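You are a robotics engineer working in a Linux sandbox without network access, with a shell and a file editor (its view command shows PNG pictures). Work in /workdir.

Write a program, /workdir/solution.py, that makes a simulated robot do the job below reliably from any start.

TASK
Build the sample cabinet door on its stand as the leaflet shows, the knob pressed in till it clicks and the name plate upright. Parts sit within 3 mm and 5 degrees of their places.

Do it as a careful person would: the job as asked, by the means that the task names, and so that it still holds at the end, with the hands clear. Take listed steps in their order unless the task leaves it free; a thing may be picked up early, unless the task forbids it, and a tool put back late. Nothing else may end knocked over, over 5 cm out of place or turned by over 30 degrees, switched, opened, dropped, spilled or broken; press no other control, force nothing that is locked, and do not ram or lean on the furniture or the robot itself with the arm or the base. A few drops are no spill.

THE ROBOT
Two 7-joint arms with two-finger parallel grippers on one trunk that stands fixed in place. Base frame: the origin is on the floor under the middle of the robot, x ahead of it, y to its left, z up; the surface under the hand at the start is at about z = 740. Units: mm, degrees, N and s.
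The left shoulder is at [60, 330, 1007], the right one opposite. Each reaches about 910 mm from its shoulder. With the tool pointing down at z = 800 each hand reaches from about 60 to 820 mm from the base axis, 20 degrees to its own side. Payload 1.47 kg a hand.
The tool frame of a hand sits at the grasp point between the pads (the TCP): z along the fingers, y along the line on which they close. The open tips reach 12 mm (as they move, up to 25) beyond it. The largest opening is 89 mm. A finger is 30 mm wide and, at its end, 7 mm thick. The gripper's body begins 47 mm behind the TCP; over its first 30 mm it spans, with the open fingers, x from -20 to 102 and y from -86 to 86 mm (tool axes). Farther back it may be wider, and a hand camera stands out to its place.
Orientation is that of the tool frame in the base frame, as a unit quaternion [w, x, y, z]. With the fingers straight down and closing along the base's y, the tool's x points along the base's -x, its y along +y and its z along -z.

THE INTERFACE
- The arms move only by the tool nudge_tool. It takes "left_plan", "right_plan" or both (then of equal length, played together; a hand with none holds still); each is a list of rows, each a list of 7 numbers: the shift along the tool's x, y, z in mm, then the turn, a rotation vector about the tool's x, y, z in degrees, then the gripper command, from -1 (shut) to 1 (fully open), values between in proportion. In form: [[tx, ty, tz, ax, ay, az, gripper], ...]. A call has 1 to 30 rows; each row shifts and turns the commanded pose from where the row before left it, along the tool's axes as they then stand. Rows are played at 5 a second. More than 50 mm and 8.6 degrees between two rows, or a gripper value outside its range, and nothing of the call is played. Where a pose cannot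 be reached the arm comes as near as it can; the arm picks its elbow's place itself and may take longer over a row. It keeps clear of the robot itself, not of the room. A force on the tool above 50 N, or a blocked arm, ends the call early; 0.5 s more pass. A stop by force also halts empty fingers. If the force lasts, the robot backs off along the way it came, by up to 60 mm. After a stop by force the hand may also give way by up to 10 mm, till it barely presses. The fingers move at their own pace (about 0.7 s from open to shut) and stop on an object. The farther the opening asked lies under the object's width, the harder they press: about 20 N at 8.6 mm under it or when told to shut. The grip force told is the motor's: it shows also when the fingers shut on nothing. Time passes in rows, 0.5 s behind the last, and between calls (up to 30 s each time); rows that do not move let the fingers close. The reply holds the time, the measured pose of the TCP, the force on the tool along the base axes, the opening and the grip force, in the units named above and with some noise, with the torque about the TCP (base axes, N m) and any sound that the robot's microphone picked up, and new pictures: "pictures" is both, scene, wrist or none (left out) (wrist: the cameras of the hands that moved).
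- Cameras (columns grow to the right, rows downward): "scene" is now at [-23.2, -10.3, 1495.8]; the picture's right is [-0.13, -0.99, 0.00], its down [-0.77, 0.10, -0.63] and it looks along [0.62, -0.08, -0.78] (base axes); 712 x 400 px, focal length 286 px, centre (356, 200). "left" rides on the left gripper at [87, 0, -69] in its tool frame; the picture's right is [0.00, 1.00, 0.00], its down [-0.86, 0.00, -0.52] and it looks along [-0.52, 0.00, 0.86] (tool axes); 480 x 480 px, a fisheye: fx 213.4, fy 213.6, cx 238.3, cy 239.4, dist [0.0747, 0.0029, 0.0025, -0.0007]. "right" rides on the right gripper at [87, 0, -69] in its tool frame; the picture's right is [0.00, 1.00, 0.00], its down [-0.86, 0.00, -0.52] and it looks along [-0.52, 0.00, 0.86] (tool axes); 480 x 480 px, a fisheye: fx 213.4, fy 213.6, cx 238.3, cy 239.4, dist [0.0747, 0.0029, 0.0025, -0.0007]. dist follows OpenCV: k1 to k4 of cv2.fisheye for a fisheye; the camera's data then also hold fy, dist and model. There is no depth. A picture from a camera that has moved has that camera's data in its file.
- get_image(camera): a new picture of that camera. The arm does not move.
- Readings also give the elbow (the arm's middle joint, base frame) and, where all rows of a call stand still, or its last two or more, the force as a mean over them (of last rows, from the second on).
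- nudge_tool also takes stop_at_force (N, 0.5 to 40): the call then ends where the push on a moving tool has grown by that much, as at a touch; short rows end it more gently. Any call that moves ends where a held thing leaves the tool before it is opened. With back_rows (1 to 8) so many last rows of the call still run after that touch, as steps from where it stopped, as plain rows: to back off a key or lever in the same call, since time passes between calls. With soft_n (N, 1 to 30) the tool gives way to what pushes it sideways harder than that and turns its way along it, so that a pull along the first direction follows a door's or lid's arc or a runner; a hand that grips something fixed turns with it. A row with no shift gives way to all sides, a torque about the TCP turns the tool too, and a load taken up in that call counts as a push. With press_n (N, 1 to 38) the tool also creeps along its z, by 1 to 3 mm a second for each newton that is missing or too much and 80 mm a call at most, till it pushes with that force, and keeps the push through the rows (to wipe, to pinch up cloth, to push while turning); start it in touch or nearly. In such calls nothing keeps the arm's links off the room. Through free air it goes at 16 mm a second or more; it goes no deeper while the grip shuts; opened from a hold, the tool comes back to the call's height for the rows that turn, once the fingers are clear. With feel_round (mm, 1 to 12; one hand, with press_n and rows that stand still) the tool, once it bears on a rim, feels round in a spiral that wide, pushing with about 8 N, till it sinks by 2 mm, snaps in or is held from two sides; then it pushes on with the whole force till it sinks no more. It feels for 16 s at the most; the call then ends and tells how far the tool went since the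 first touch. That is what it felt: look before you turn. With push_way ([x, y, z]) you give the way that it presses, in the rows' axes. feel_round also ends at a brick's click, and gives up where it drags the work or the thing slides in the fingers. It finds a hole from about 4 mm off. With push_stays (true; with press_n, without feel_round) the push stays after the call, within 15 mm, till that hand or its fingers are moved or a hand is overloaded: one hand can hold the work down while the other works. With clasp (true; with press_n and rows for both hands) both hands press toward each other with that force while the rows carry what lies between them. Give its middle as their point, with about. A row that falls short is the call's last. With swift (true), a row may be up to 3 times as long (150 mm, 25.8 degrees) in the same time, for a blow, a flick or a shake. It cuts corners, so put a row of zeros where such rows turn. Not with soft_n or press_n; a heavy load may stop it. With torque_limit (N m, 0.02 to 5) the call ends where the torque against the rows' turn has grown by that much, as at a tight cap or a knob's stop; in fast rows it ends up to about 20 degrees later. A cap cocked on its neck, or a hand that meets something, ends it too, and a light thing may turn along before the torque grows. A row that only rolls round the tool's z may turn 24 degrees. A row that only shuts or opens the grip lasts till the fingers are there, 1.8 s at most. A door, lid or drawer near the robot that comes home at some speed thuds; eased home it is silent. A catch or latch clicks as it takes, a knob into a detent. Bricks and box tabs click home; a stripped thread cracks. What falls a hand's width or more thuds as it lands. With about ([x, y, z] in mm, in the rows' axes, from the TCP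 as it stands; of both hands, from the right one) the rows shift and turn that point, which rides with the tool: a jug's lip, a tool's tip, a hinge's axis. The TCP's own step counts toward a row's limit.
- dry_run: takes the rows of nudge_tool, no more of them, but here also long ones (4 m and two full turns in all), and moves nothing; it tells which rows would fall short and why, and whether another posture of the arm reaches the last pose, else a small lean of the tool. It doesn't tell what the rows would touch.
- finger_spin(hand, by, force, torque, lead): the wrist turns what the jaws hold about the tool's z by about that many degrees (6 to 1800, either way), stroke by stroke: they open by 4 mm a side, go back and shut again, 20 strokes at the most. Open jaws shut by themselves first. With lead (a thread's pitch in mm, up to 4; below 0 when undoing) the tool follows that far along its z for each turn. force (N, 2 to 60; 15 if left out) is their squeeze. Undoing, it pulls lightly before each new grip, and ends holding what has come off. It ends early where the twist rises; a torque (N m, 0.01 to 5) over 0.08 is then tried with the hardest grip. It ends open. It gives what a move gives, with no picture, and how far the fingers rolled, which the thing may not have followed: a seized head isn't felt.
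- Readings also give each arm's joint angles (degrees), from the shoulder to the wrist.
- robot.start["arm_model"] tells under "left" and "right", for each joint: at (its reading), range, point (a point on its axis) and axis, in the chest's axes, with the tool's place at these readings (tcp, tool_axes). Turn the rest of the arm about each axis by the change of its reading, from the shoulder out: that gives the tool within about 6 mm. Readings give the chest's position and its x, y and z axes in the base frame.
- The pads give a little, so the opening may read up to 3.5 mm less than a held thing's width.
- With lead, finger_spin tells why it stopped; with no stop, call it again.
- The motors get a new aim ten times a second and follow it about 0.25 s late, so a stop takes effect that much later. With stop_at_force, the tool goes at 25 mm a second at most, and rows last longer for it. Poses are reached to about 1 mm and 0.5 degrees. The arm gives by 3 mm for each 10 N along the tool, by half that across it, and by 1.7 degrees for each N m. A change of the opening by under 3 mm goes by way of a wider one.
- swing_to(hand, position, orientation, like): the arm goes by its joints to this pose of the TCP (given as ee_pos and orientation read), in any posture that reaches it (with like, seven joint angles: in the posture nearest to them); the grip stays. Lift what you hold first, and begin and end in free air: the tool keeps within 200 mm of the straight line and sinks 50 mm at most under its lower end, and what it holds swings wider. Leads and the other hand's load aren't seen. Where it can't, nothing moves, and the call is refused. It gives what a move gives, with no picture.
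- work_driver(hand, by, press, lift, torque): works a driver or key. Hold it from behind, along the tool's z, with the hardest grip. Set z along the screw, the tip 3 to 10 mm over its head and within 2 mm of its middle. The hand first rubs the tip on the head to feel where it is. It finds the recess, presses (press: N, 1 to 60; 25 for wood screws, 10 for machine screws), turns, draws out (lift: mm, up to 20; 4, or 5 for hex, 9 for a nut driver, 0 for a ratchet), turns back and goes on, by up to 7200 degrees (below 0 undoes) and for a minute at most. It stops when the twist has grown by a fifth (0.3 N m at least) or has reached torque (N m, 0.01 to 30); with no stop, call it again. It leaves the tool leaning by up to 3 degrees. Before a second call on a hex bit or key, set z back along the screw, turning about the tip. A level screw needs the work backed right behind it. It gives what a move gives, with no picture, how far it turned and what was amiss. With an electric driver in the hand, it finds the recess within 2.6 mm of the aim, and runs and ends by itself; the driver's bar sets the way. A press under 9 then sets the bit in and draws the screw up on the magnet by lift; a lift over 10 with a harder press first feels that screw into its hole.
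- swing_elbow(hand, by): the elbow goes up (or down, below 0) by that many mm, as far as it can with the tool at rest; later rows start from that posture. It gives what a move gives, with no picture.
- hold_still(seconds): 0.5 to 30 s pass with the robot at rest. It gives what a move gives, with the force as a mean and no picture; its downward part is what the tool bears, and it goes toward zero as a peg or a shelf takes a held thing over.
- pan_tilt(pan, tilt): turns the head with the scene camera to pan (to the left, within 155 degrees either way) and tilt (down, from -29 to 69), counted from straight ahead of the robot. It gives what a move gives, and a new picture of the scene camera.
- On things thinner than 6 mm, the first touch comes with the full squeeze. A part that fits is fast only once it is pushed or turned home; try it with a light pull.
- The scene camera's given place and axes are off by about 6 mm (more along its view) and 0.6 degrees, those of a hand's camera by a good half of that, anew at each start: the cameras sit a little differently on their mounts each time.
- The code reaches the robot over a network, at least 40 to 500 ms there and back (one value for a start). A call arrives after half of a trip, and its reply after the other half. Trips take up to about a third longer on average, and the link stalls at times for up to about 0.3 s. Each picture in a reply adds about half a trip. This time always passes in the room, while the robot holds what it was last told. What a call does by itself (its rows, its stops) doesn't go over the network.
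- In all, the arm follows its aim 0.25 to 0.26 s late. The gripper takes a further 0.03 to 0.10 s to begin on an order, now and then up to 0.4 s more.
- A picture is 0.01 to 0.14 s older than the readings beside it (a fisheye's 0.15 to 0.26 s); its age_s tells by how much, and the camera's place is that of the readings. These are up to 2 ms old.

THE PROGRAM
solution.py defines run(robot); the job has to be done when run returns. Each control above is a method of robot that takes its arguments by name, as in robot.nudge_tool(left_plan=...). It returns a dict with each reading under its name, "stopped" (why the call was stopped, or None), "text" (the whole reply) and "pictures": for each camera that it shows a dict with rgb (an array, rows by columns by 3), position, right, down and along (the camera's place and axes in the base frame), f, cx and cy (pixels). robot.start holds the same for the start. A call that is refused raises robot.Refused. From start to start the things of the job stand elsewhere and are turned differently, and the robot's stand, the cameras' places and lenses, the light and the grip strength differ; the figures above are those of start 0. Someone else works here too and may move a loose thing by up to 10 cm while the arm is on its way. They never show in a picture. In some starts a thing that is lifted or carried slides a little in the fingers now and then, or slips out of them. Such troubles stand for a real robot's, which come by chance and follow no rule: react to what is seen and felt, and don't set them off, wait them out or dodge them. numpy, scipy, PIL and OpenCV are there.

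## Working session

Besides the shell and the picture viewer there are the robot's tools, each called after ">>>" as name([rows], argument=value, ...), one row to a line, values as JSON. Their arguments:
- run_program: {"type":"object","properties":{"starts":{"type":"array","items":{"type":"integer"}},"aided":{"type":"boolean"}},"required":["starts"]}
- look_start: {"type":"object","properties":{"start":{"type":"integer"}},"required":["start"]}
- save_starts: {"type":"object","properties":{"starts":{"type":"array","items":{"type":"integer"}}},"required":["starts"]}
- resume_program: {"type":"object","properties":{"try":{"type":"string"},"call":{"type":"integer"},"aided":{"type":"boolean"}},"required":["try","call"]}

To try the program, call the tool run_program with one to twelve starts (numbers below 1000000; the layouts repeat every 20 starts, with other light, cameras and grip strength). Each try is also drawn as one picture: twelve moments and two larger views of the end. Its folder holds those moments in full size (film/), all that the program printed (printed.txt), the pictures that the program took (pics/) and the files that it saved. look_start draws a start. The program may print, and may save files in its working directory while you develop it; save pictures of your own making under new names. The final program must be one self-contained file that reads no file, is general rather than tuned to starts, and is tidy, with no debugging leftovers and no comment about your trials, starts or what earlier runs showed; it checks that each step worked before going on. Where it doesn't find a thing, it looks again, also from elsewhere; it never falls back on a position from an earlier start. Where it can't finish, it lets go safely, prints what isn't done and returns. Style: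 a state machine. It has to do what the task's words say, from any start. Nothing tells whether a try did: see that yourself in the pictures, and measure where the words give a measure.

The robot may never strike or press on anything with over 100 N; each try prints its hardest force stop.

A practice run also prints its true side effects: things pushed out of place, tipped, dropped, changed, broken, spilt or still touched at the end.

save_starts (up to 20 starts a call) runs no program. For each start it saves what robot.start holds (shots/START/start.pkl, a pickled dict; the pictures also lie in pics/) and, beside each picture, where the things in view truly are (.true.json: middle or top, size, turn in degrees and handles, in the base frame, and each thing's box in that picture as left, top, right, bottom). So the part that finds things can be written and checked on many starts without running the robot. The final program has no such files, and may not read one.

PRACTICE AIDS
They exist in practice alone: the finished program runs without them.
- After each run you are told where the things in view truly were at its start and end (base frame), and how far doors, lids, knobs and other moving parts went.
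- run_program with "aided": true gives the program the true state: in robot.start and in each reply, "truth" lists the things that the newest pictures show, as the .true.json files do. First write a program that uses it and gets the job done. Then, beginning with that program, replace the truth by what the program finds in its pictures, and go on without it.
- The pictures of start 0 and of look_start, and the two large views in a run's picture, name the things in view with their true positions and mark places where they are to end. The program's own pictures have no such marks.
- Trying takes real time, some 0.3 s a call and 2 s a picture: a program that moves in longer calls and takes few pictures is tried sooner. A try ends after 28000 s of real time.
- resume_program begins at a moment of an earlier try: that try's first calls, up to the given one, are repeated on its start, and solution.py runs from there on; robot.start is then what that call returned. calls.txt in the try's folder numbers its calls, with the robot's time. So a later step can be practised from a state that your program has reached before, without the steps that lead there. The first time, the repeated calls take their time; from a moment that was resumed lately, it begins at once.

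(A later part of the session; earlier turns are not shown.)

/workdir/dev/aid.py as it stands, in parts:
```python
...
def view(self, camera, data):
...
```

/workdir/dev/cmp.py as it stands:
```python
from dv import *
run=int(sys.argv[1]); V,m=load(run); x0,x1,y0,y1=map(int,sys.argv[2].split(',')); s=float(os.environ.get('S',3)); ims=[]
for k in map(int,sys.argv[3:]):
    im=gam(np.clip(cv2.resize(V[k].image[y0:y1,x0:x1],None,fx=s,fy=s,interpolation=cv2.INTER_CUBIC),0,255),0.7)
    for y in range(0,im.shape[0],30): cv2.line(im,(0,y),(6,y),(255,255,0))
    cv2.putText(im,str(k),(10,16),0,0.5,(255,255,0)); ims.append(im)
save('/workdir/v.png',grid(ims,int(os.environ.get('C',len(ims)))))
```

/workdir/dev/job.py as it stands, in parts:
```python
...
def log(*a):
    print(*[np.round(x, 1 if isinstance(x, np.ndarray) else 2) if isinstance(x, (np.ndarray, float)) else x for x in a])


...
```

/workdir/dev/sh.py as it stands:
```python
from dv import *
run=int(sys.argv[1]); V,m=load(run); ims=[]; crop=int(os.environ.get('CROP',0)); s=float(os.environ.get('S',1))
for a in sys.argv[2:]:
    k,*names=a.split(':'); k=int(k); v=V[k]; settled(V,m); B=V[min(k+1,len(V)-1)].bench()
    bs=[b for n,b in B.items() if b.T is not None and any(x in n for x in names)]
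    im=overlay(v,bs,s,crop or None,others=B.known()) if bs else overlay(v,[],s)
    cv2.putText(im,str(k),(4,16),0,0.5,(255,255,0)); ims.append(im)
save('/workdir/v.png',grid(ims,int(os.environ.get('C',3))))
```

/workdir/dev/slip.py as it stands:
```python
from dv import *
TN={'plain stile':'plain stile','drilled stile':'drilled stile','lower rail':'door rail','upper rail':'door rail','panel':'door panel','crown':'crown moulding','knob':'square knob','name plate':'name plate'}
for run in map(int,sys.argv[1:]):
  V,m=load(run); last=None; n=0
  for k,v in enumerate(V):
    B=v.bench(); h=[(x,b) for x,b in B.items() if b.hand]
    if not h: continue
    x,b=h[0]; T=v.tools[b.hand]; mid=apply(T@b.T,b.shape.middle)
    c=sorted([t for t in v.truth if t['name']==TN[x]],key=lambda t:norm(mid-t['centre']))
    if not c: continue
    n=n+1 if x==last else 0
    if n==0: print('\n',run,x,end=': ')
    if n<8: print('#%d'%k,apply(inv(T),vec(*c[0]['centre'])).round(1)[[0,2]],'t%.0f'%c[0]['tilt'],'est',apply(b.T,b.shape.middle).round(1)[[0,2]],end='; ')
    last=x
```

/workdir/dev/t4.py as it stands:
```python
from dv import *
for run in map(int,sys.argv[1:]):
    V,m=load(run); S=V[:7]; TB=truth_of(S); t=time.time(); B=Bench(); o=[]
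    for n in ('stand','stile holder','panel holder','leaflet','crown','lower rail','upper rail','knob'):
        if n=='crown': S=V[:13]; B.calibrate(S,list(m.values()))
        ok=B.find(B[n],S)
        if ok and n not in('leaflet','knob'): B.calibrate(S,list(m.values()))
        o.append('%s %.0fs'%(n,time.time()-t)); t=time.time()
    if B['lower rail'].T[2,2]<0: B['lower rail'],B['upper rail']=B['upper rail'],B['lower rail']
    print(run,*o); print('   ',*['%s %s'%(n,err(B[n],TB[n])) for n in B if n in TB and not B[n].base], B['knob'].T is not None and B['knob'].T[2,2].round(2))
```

>>> run_program(starts=[23,5,12], aided=true)

```text
start 23: the program ran to its end; ended at 870 s after 624 calls; force stops 0; side effects: none; picture: runs/020_start23/film.png
truly, at the start (base frame, mm): sample stand middle [479.0, -129.0, 756.0], turned -99.0 degrees; plain stile middle [603.0, 66.0, 854.0], turned -91.0 degrees; drilled stile middle [552.0, 133.0, 854.0], turned -91.0 degrees; door rail middle [289.0, 45.0, 759.0], turned 103.0 degrees; door rail middle [365.0, -83.0, 759.0], turned -88.0 degrees; door panel middle [488.0, -356.0, 814.0], turned -96.0 degrees; crown moulding middle [274.0, -172.0, 751.0], turned 106.0 degrees; name plate middle [413.0, -349.0, 773.0], turned -96.0 degrees; square knob middle [392.0, 49.0, 758.0], turned -84.0 degrees; panel holder middle [453.0, -353.0, 754.0], turned -96.0 degrees; slate strip middle [476.0, 237.0, 746.0], turned -87.0 degrees; stile holder middle [546.0, 100.0, 755.0], turned -91.0 degrees; amber strip middle [526.0, 237.0, 746.0], turned -94.0 degrees; wick cup middle [516.0, -486.0, 769.0], turned -90.0 degrees; pearl strip middle [576.0, 237.0, 746.0], turned -88.0 degrees; basil pot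 middle [621.0, -486.0, 791.0], turned -90.0 degrees
truly, at the end (base frame, mm): sample stand middle [479.0, -129.0, 756.0], turned -99.0 degrees; plain stile middle [501.0, -55.0, 856.0], turned -99.0 degrees; drilled stile middle [477.0, -205.0, 856.0], turned -99.0 degrees; door rail middle [489.0, -130.0, 791.0], turned 81.0 degrees; door rail middle [489.0, -130.0, 943.0], turned -99.0 degrees; door panel middle [489.0, -130.0, 867.0], turned -99.0 degrees; crown moulding middle [489.0, -130.0, 965.0], turned 81.0 degrees; name plate middle [437.0, -122.0, 775.0], turned -99.0 degrees; square knob middle [459.0, -208.0, 917.0], turned -111.0 degrees; panel holder middle [453.0, -353.0, 754.0], turned -96.0 degrees; wick cup middle [516.0, -486.0, 769.0], turned -90.0 degrees; black strip middle [491.0, 377.0, 746.0], turned -88.0 degrees
drilled stile: the part does not go in
The door is built.

start 5: the program ran to its end; ended at 722 s after 405 calls; force stops 0; side effects: sd plate is still touched; picture: runs/020_start5/film.png
truly, at the start (base frame, mm): sample stand middle [525.0, -122.0, 756.0], turned 100.0 degrees; plain stile middle [558.0, 87.0, 854.0], turned -90.0 degrees; drilled stile middle [505.0, 153.0, 854.0], turned -90.0 degrees; door rail middle [333.0, -301.0, 759.0], turned 77.0 degrees; door rail middle [367.0, -105.0, 759.0], turned -93.0 degrees; door panel middle [594.0, -350.0, 814.0], turned -78.0 degrees; crown moulding middle [261.0, -116.0, 751.0], turned -92.0 degrees; name plate middle [520.0, -366.0, 773.0], turned -78.0 degrees; square knob middle [361.0, -2.0, 758.0], turned -137.0 degrees; stile holder middle [500.0, 120.0, 755.0], turned -90.0 degrees; slate strip middle [476.0, 237.0, 746.0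], turned -87.0 degrees; amber strip middle [526.0, 237.0, 746.0], turned -94.0 degrees; panel holder middle [559.0, -357.0, 754.0], turned -78.0 degrees; pearl strip middle [576.0, 237.0, 746.0], turned -88.0 degrees; wick cup middle [516.0, -486.0, 769.0], turned -90.0 degrees; black strip middle [491.0, 377.0, 746.0], turned -88.0 degrees
truly, at the end (base frame, mm): sample stand middle [525.0, -122.0, 756.0], turned 100.0 degrees; plain stile middle [528.0, -199.0, 856.0], turned 100.0 degrees; drilled stile middle [503.0, -48.0, 856.0], turned 100.0 degrees; door rail middle [515.0, -123.0, 791.0], turned 100.0 degrees; door rail middle [516.0, -124.0, 943.0], turned -80.0 degrees; door panel middle [515.0, -124.0, 867.0], turned -80.0 degrees; crown moulding middle [516.0, -123.0, 964.0], turned -80.0 degrees; name plate middle [227.0, -425.0, 1070.0], turned -150.0 degrees; square knob middle [519.0, -41.0, 917.0], turned -80.0 degrees; wick cup middle [516.0, -486.0, 769.0], turned -90.0 degrees; black strip middle [491.0, 377.0, 746.0], turned -88.0 degrees
name plate: swing_to was refused: it found no way there; nothing moved
name plate: swing_to was refused: it found no way there; nothing moved
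name plate: swing_to was refused: it found no way there; nothing moved
name plate: swing_to was refused: it found no way there; nothing moved
Not done: name plate

start 12: the program ran to its end; ended at 964 s after 487 calls; force stops 0; side effects: none; picture: runs/020_start12/film.png
truly, at the start (base frame, mm): sample stand middle [517.0, -122.0, 756.0], turned 97.0 degrees; plain stile middle [586.0, 60.0, 854.0], turned -89.0 degrees; drilled stile middle [532.0, 125.0, 854.0], turned -89.0 degrees; door rail middle [349.0, -259.0, 759.0], turned -55.0 degrees; door rail middle [368.0, -73.0, 759.0], turned -83.0 degrees; door panel middle [579.0, -359.0, 814.0], turned -98.0 degrees; crown moulding middle [251.0, -55.0, 751.0], turned 93.0 degrees; name plate middle [505.0, -349.0, 773.0], turned -98.0 degrees; square knob middle [687.0, 132.0, 758.0], turned -77.0 degrees; panel holder middle [544.0, -354.0, 754.0], turned -98.0 degrees; stile holder middle [528.0, 92.0, 755.0], turned -89.0 degrees; slate strip middle [476.0, 237.0, 746.0], turned -87.0 degrees; amber strip middle [526.0, 237.0, 746.0], turned -94.0 degrees; wick cup middle [516.0, -486.0, 769.0], turned -90.0 degrees; leaflet middle [764.0, -209.0, 873.0], turned -89.0 degrees; basil pot middle [621.0, -486.0, 791.0], turned -90.0 degrees
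truly, at the end (base frame, mm): sample stand middle [517.0, -122.0, 756.0], turned 97.0 degrees; plain stile middle [516.0, -198.0, 856.0], turned 97.0 degrees; drilled stile middle [498.0, -48.0, 856.0], turned 97.0 degrees; door rail middle [507.0, -123.0, 791.0], turned -83.0 degrees; door rail middle [508.0, -123.0, 943.0], turned -83.0 degrees; door panel middle [507.0, -122.0, 867.0], turned -83.0 degrees; crown moulding middle [508.0, -122.0, 965.0], turned 97.0 degrees; name plate middle [505.0, -349.0, 773.0], turned -98.0 degrees; square knob middle [687.0, 132.0, 758.0], turned -77.0 degrees; wick cup middle [516.0, -486.0, 769.0], turned -90.0 degrees; black strip middle [491.0, 377.0, 746.0], turned -88.0 degrees
knob: no grasp serves
knob: no grasp serves
knob: no grasp serves
knob: no grasp serves
Not done: knob, name plate
```

```bash
cd /workdir/dev; cat > lg.sh <<'E'
# lg.sh RUNDIR 'from regex' 'to regex' [max]
awk -v a="$2" -v b="$3" '$0~a{on=1} on&&b!=""&&$0~b{exit} on' /workdir/runs/$1/log.txt | sed 's/^ *#\([0-9]*\) .*/#\1/; s/  */ /g; s/\[ /[/g' | tr '\n' '|' | cut -c1-${4:-3000}; echo
E
sed -i 's|glob.glob(.\/workdir\/runs\/%03d_\*\/shots.pkl.%run)|glob.glob("/workdir/runs/%s/shots.pkl"%("%03d_*"%int(run) if str(run).isdigit() else "%03d_start%s"%(int(run.split(".")[0]),run.split(".")[1])))|' dv.py; sed -i 's/run=int(sys.argv\[1\])/run=sys.argv[1]/; s/map(int,sys.argv\[1:\])/sys.argv[1:]/' sh.py cmp.py slip.py t4.py; sh lg.sh 020_start23 '== drilled' '== lower' 3500; echo; sh lg.sh 020_start23 '== knob' ''; python3 slip.py 20.23 20.5 | cut -c1-330
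```

```text
== drilled stile right 19 7.39 lean [30. 30.] 0.0 22 t 198.7|#22| seen 1.11 0.8 0.86 132.66|#23| seen 0.56 0.12 0.69 162.39| grip 18.9 28.1|#24|#25| held [0.4 -0.1 -0.1] [0.1 0.1 -0. ] 0.62 61.32 61.32 |#26|#27| held [-0.2 0.1 0.7] [-0.1 0.3 0.2] 0.74 100.25 100.25 | door [-0.1 -0.9] -0.22 0.77 286.52|#28|#29| held [-0.4 0.3 0.7] [-0.1 0.2 0.3] 0.77 102.23 102.23 | door [0.4 0.1] 0.08 0.79 300.29| aligned [0.8 0. 24.8] [-0.5, 0.4, -0.8]| entered [1.3 -0.3 21.3] [0.5, -1.3, -0.7]|#30|#31| held [0.1 0.3 0.7] [-0.2 0.2 0.2] 0.77 102.09 102.09 | aligned [-0.9 -0.3 25.1] [0.4, 0.5, -1.9]| entered [-1.2 -0.1 21.3] [0.1, 0.3, 1.1]| aligned [1.5 0.1 24.7] [0.0, 0.5, -1.1]| entered [1.7 0.4 21.2] [-0.3, 0.4, 1.2]| aligned [0.7 1.5 25. ] [-0.3, -0.1, -0.6]| entered [0.1 1.5 19.8] [0.0, 0.6, -1.0]| aligned [-0.1 -0.5 25.4] [0.3, -0.7, -1.5]| entered [-0.3 -0.4 21.3] [-0.4, -0.4, -0.7]| aligned [0.4 -0.3 24.3] [0.0, -1.1, -1.3]| entered [0.4 0.1 21.4] [0.6, -0.5, 0.2]| aligned [1.1 -1.1 24.6] [-0.8, 0.1, -2.3]| entered [0.6 -0.3 21.4] [-0.7, 0.0, 0.2]|#32|#33| held [-0.1 0.2 0.5] [-0.2 0.2 0.2] 0.77 102.32 102.32 | aligned [-0.1 -2. 25.4] [-0.8, -0.3, -1.4]| entered [-1. -1.4 21.4] [0.2, -0.1, -0.1]| aligned [2.1 0.3 24.7] [-0.3, 0.9, -1.1]| entered [2.5 1. 21.2] [-0.2, -0.1, 0.5]| aligned [3.1 1.8 24.4] [-0.7, 0.6, -1.6]| entered [2.7 2.5 21.1] [-0.7, -0.4, -0.4]| aligned [1.3 2. 24.4] [-1.0, 0.1, 0.0]| entered [0.4 2.5 20.5] [-0.7, 0.3, -1.1]| aligned [-1.3 0.3 24.5] [0.2, 0.3, -1.3]| entered [-1.5 0.3 20.7] [0.8, -0.6, 0.0]| aligned [-2.1 -0.5 24.5] [1.7, 0.1, -1.4]| entered [-3. -0.4 21.7] [0.8, -0.2, -0.4]|#34|#35| held [0.1 0.4 0.9] [-0.1 0.2 0.3] 0.76 103.99 103.99 | aligned [-2.1 0. 25. ] [1.4, 0.0, -0.4]| entered [-2.8 0.2 21.2] [0.3, -0.4, 0.5]| aligned [-1.5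 -1.3 24.7] [-0.1, 0.3, -0.7]| entered [-1.5 -1. 21. ] [-0.3, -1.0, 0.5]| aligned [-0.5 -2.1 24.7] [-0.5, -1.0, 0.7]| entered [-0.5 -2.2 21. ] [-0.2, -0.2, 0.9]| aligned [0.7 -2.1 24.7] [0.1, 0.4, -0.4]| entered [-0.5 -2. 21.3] [0.5, 0.4, 0.8]| aligned [1. -0.8 25. ] [0.2, -0.4, -1.6]| entered [1.9 -1.2 21.1] [0.4, 0.4, 0.2]|PRINT drilled stile: the part does not go in|#36|#37| held [0. 0.3 0.8] [-0. 0.1 0.3] 0.76 105.83 105.83 | door [-0.4 -0.1] -0.07 0.76 286.85|#38|#39| held [-0.3 0.3 0.6] [-0.1 0. 0.2] 0.75 100.97 100.97 | door [0.6 0. ] -0.09 0.81 305.03| aligned [-0.2 -1.3 25.2] [0.8, 0.4, -0.5]| entered [-0.6 -1.5 20.9] [1.0, 0.1, 0.0]|#40|#41| held [-0.2 0.1 0.7] [-0.1 -0. 0.1] 0.75 99.49 99.49 | aligned [-0.9 -0.3 25. ] [-0.3, 0.3, -0.4]| entered [-0.8 -0.2 21.2] [-0.8, 0.1, 0.8]| aligned [2.1 -0.3 25.1] [0.4, 0.2, -1.6]| entered [0.6 -0.1 21.2] [-0.5, -0.6, 0.3]| aligned [0.2 -0.5 24.8] [0.8, 0.1, 0.4]| entered [-0.5 -0.4 21. ] [0.0, -0.2, 0.6]| aligned [-0.6 0.9 24.8] [0.5, -0.8, -1.6]| entered [-1.3 0.6 21.2] [0.2, -0.6, -0.1]| aligned [-1.5 -0.5 24.7] [0.3, -0.4, -1.0]| entered [-1.4 -0.8 21.1] [-0.7, -0.3, -0.1]| aligned [-1. -1.5 24.8] [0.2, 0.0, -0.8]| entered [-1.2 -1. 21. ] [0.4, -0.5, 0.4]|#42|#43| held [-0.2 0.3 0.5] [-0.1 -0. 0.2] 0.77 102.28 102.28 | aligned [0.5 -0.4 26.1] [0.6, -0.7, -0.5]| entered [0.7 -0.5 21.1] [-0.8, 0.0, 0.0]| aligned [1.5 -0.7 25.2] [-0.8, 0.2, -1.2]| entered [2. -0.5 21.3] [-0.2, -0.7, 0.2]| aligned [1.7 2.6 25.7] [-0.1, 0.2, -0.9]| entered [1.6 1.7 21. ] [-0.5, -0.5, -0.2]| aligned [-0. 0.4 24.8] [-0.5, 0.5, -1.1]| entered [-0.6 1.3 11.4] [0.0, -0.3, -0.8]| on [-0.6 1.3 0.3] [-0.1, 0.1, -1.1]| pressed [-1.8 2.9 -1. ] [-1.7, -0.8, 10.4]|


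== knob right 26 11.96 lean [30. 60.] 0.0 10 t 710.8|#84| seen 1.06 0.44 0.84 43.42|#85| seen 0.82 0.1 0.7 75.66| grip 25.8 28.0|#86|#87| held [0.3 0. -0.8] [0. -0.3 -0. ] 0.65 27.03 27.03 |#88|#89| held [-0.4 0. -0.4] [-0. -0.3 -0. ] 0.52 25.78 25.78 | door [-0.4 -0.5] 0.09 0.64 525.88|#90|#91| held [0.1 0. -0.3] [-0. -0.2 -0. ] 0.64 31.03 31.03 | door [-0. 0.1] 0.04 0.69 517.18| aligned [0. -13.1 -0.1] [-0.2, -0.6, -0.2]| pushed [-0.3 -4. -0.3] [-1.1, -0.1, -0.3]|#92|#93| held [-0.2 0. -0.4] [-0. -0.2 -0.1] 0.64 30.46 30.46 | aligned [0.1 -13.2 0.1] [0.3, 0.5, -0.6]| pushed [0.1 -3.9 -0. ] [-1.2, -0.2, 0.5]| aligned [0.8 -12.6 -0.1] [0.1, 0.0, -1.1]| ! nudge_tool 795.3 {'heard': 'snap'}| pushed [0.7 5.4 0.3] [-1.7, 0.5, 2.2]| back [1.2 1.2 0.3] [1.8, -0.2, -2.0]|#94| sits 2.46 0.24 0.9 42.89|== name plate right 70 5.15 lean [15. 15.] 0.0 22 t 801.2|#95| seen 0.99 0.11 0.89 200.24|#96| seen 0.87 0.2 0.8 173.99| grip 70.3 27.2|#97|#98| held [0.1 -0. -0.1] [-0.1 -0.1 0.2] 0.96 93.81 93.81 |#99|#100| held [0.1 0. 0.2] [-0.3 -0.1 0.3] 0.73 70.3 70.3 | door [0.1 -0.6] -0.04 0.74 204.43|#101|#102| held [0.7 0. 0.5] [0. -1.3 0. ] 0.66 57.51 63.46 SLID| door [0.2 0.3] 0.01 0.64 222.83| aligned [0.2 0.1 25.4] [-0.7, -0.5, 0.8]| entered [0. 0.5 12.1] [0.4, -1.0, -1.0]| on [-0.2 0.5 0.4] [1.6, 0.5, -0.9]| pressed [-0.1 0.9 -0.4] [-0.5, -6.0, 12.1]|#103| sits 1.45 0.25 0.89 68.03|PRINT The door is built.|


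 20.23 plain stile: #15 [-39.9  83.8] t90 est [-40.1  83.5]; #16 [-39.7  83.9] t90 est [-40.1  83.5]; #17 [-39.8  84.2] t90 est [-40.   83.2]; #18 [-39.8  84.2] t90 est [-40.   83.2]; #19 [-39.7  83.4] t90 est [-39.7  83.2]; #20 [-39.9  83.3] t90 est [-39.7  83.2]; 
 20.23 drilled stile: #24 [-39.6  83.1] t90 est [-40.9  82.6]; #25 [-39.6  83.1] t90 est [-40.9  82.6]; #26 [-40.1  83.4] t90 est [-40.3  82.7]; #27 [-40.1  83.4] t90 est [-40.3  82.7]; #28 [-40.5  83. ] t90 est [-40.8  83.6]; #29 [-40.5  83. ] t90 est [-40.8  83.6]; #30 [-39.3  83.2] t90 est [-41.   83.5]; #31 [-39.2  83. ] t90
 20.23 lower rail: #47 [ 1.7 21.9] t0 est [-0.5 21.6]; #48 [ 1.7 21.9] t0 est [-0.5 21.6]; #49 [ 1.6 22.5] t0 est [ 0.6 21.8]; #50 [ 1.6 22.5] t0 est [ 0.6 21.8]; #51 [ 1.4 21.9] t0 est [-0.  21.7]; #52 [ 1.4 21.9] t0 est [-0.  21.7]; 
 20.23 panel: #56 [ 1.4 62.7] t0 est [ 0.2 62.9]; #57 [ 1.4 62.8] t0 est [ 0.2 62.9]; #58 [ 0.7 62.7] t0 est [ 0.2 62.9]; #59 [ 0.7 62.7] t0 est [ 0.2 62.9]; #60 [ 1.1 62.8] t0 est [ 0.8 62.6]; #61 [ 1.1 62.8] t0 est [ 0.8 62.6]; 
 20.23 upper rail: #65 [ 0.1 21.7] t180 est [-0.7 21.7]; #66 [ 0.1 21.7] t180 est [-0.7 21.7]; #67 [ 0.6 22.1] t180 est [-0.8 22.2]; #68 [ 0.6 22.1] t180 est [-0.8 22.2]; #69 [ 0.3 22. ] t180 est [-0.8 22. ]; #70 [ 0.3 22. ] t180 est [-0.8 22. ]; 
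 20.23 crown: #74 [ 0.4 18.9] t0 est [-0.1 18.7]; #75 [ 0.4 18.9] t0 est [-0.1 18.7]; #76 [ 0.3 18.4] t0 est [ 0.1 19.8]; #77 [ 0.3 18.4] t0 est [ 0.1 19.8]; #78 [ 0.4 18.7] t0 est [-0.4 19.5]; #79 [ 0.8 19.1] t1 est [-0.4 19.5]; #80 [ 0.8 19.1] t1 est [-0.4 19.5]; 
 20.23 knob: #86 [-8.  30.7] t0 est [-7.8 31. ]; #87 [-8.  30.6] t0 est [-7.8 31. ]; #88 [-7.7 30.6] t89 est [-7.7 30.2]; #89 [-7.8 30.6] t89 est [-7.7 30.2]; #90 [-8.4 30.9] t89 est [-8.4 30.5]; #91 [-8.4 30.9] t89 est [-8.4 30.5]; #92 [-7.5 30.8] t89 est [-7.8 30.7]; #93 [-7.5 30.8] t89 est [-7.8 30.7]; 
 20.23 name plate: #97 [ 4.1 23.8] t0 est [ 4.  23.6]; #98 [ 4.1 23.8] t0 est [ 4.  23.6]; #99 [ 3.9 23.9] t0 est [ 4.1 23.4]; #100 [ 3.9 23.9] t0 est [ 4.1 23.4]; #101 [ 3.7 23.8] t0 est [ 4.1 23.7]; #102 [ 3.7 23.8] t0 est [ 4.1 23.7]; 
 20.5 plain stile: #15 [-39.3  83.7] t90 est [-41.1  82.8]; #16 [-39.3  83.7] t90 est [-41.1  82.8]; #17 [-40.2  88.2] t90 est [-39.9  83.4]; #18 [-40.2  88.2] t90 est [-39.9  83.4]; #19 [-40.3  88.3] t90 est [-38.9  88. ]; #20 [-40.3  88.3] t90 est [-38.9  88. ]; 
 20.5 drilled stile: #24 [-20.9  91.4] t90 est [-19.8  91.4]; #25 [-20.9  91.4] t90 est [-19.8  91.4]; #26 [-20.3  91.4] t90 est [-20.8  91.2]; #27 [-20.3  91.4] t90 est [-20.8  91.2]; #28 [-21.  91.] t90 est [-20.8  91.2]; #29 [-21.1  91.1] t90 est [-20.8  91.2]; #30 [-21.1  90.8] t90 est [-20.8  91.1]; #31 [-21.   90.8] t90 es
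 20.5 lower rail: #35 [ 1.9 20.8] t0 est [-0.4 21.5]; #36 [ 1.9 20.8] t0 est [-0.4 21.5]; #37 [ 2.  20.9] t0 est [-0.3 21.3]; #38 [ 2.  20.9] t0 est [-0.3 21.3]; #39 [ 2.1 21. ] t0 est [-0.3 20.9]; #40 [ 2.1 21. ] t0 est [-0.3 20.9]; 
 20.5 panel: #44 [ 2.1 62.7] t0 est [-0.  62.6]; #45 [ 2.1 62.7] t0 est [-0.  62.6]; #46 [ 2.2 62.8] t0 est [ 0.7 62.4]; #47 [ 2.2 62.8] t0 est [ 0.7 62.4]; #48 [ 2.3 63.1] t0 est [ 0.9 62.3]; #49 [ 2.3 63.1] t0 est [ 0.9 62.3]; 
 20.5 upper rail: #53 [ 2.6 22.3] t180 est [ 0.  21.7]; #54 [ 2.6 22.3] t180 est [ 0.  21.7]; #55 [ 2.5 24.8] t179 est [ 0.5 21.6]; #56 [ 2.5 24.8] t179 est [ 0.5 21.6]; #57 [ 1.9 24.4] t179 est [ 0.5 23.6]; #58 [ 1.8 24.4] t179 est [ 0.5 23.6]; 
 20.5 crown: #62 [ 0.8 18.3] t0 est [ 0.2 18.3]; #63 [ 0.8 18.4] t0 est [ 0.2 18.3]; #64 [ 1.5 18.1] t0 est [ 0.3 18.8]; #65 [ 1.5 18.2] t0 est [ 0.3 18.8]; #66 [ 1.1 18.2] t0 est [ 0.5 18.5]; #67 [ 1.8 18.6] t0 est [ 0.5 18.5]; #68 [ 1.8 18.6] t0 est [ 0.5 18.5]; 
 20.5 knob: #74 [-13.4  24.6] t0 est [-13.5  24.5]; #75 [-13.4  24.6] t0 est [-13.5  24.5]; #76 [-13.1  24.6] t90 est [-13.5  25.2]; #77 [-13.1  24.6] t90 est [-13.5  25.2]; #78 [-13.4  24.1] t90 est [-13.7  25.5]; #79 [-13.4  24.1] t90 est [-13.7  25.5]; 
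 20.5 name plate: #83 [ 5.4 23.3] t0 est [ 4.  23.6]; #84 [ 5.4 23.3] t0 est [ 4.  23.6]; 
```

```bash
cd /workdir/dev
cat > st.sh <<'E'
for d in /workdir/runs/$1_*; do echo -n "$(basename $d): "; awk '/^==/{if(p)printf "%s:%d%s ",p,n,s; p=$2; n=0; s=""} /aligned/{n++} /SLID/{s=s"s"} /PRINT/&&!/built/{s=s"!"} END{printf "%s:%d%s\n",p,n,s}' $d/log.txt; done
E
sh st.sh 019; sh st.sh 020; sh lg.sh 020_start5 '== knob' '' 2500; tail -12 ../runs/020_start5/calls.txt | cut -c1-200
```

```text
019_start3: plain:1 drilled:2 lower:1 panel:19! upper:1 crown:1 knob:144!!!!!!!!!
020_start12: plain:2s drilled:1 lower:1 panel:1 upper:1 crown:1!!!!!
020_start23: plain:1 drilled:29! lower:1 panel:1 upper:1 crown:1 knob:3 name:1s
020_start5: plain:1s drilled:2 lower:1 panel:1 upper:1s crown:1 knob:1 name:0!!!!!
== knob left 26 18.47 lean [60. 90.] 0.0 10 t 581.6|#72| seen 0.96 0.48 0.61 59.49|#73| seen 0.13 0.53 0.73 76.78| grip 25.9 27.9|#74|#75| held [-0.1 0. 0.6] [0. 0.2 -0. ] 0.65 34.1 34.1 |#76|#77| held [-0.1 -0. 1. ] [-0. -0.3 0. ] 0.71 29.0 29.0 | door [-0.3 1.8] 0.1 0.6 493.42|#78|#79| held [-0.3 -0. 1.3] [-0. -0. 0.] 0.79 32.3 32.3 | door [0.1 -0.2] -0.06 0.61 510.99| aligned [-0.5 -13.1 0.5] [0.1, -0.6, -0.5]| ! nudge_tool 671.0 {'heard': 'snap'}| pushed [0.2 5.5 -0.2] [1.4, -0.7, 0.9]| back [0.1 0.8 -0.2] [-1.7, -1.2, -1.3]|#80| sits 2.06 0.54 0.81 58.7|== name plate right 70 7.79 lean [15. 15.] 0.0 22 t 677.5|#81| seen 0.32 0.47 0.84 202.81|#82| seen 2.44 0.96 0.58 174.52| grip 70.1 28.0|#83|#84| held [1.3 -0.3 -0.3] [0.3 0.4 0. ] 0.88 92.55 92.55 |PRINT name plate: swing_to was refused: it found no way there; nothing moved|PRINT name plate: swing_to was refused: it found no way there; nothing moved|PRINT name plate: swing_to was refused: it found no way there; nothing moved|PRINT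 name plate: swing_to was refused: it found no way there; nothing moved|PRINT Not done: name plate|

390 700.6 s nudge_tool
391 703.3 s nudge_tool
392 704.4 s hold_still
393 704.5 s get_image
394 705.8 s hold_still
395 705.9 s get_image
396 710.4 s swing_to
397 712.5 s swing_to
398 714.4 s swing_to
399 716.1 s swing_to
400 719.4 s swing_to
401 721.6 s swing_to
```

```bash
cd /workdir; wc -l dev/*.py
```

```text
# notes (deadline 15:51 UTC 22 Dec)
Leaflet: 1 stand, 2 stiles (plain left, drilled right seen from front=slot side, grooves inward, hole near top), 3 lower rail groove up,
4 panel, 5 upper rail groove down, 6 crown, 7 knob from front (square peg), 8 name plate in slot in front.
Stand yaw truth -90 => slot toward robot; starts 5,7,9,12,19 reversed, 15 sideways. knob tilt 0 (on peg), 180 (start 12), 73 lying (11,14,19).
get_image reply has no readings. All 20 layouts were shown by save_starts (so no "new" layouts remain).
    36 dev/aid.py
    43 dev/base.py
     7 dev/cmp.py
    46 dev/dv.py
    20 dev/e1.py
    26 dev/e2.py
    39 dev/e3.py
    37 dev/e4.py
    33 dev/e5.py
    13 dev/e6.py
     5 dev/e7.py
   233 dev/find.py
   154 dev/geo.py
    15 dev/head.py
   450 dev/job.py
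   105 dev/kin.py
    15 dev/lay.py
   214 dev/plan.py
   101 dev/rig.py
   104 dev/rig0.py
     8 dev/sh.py
   162 dev/shapes.py
    14 dev/slip.py
     7 dev/t1.py
    21 dev/t2.py
    15 dev/t3.py
    10 dev/t4.py
    25 dev/t5.py
    10 dev/t6.py
    19 dev/t7.py
    14 dev/t8.py
    21 dev/truth.py
    30 dev/view.py
   156 dev/vision.py
     3 dev/x1.py
    12 dev/x2.py
    16 dev/x3.py
  2239 total
```

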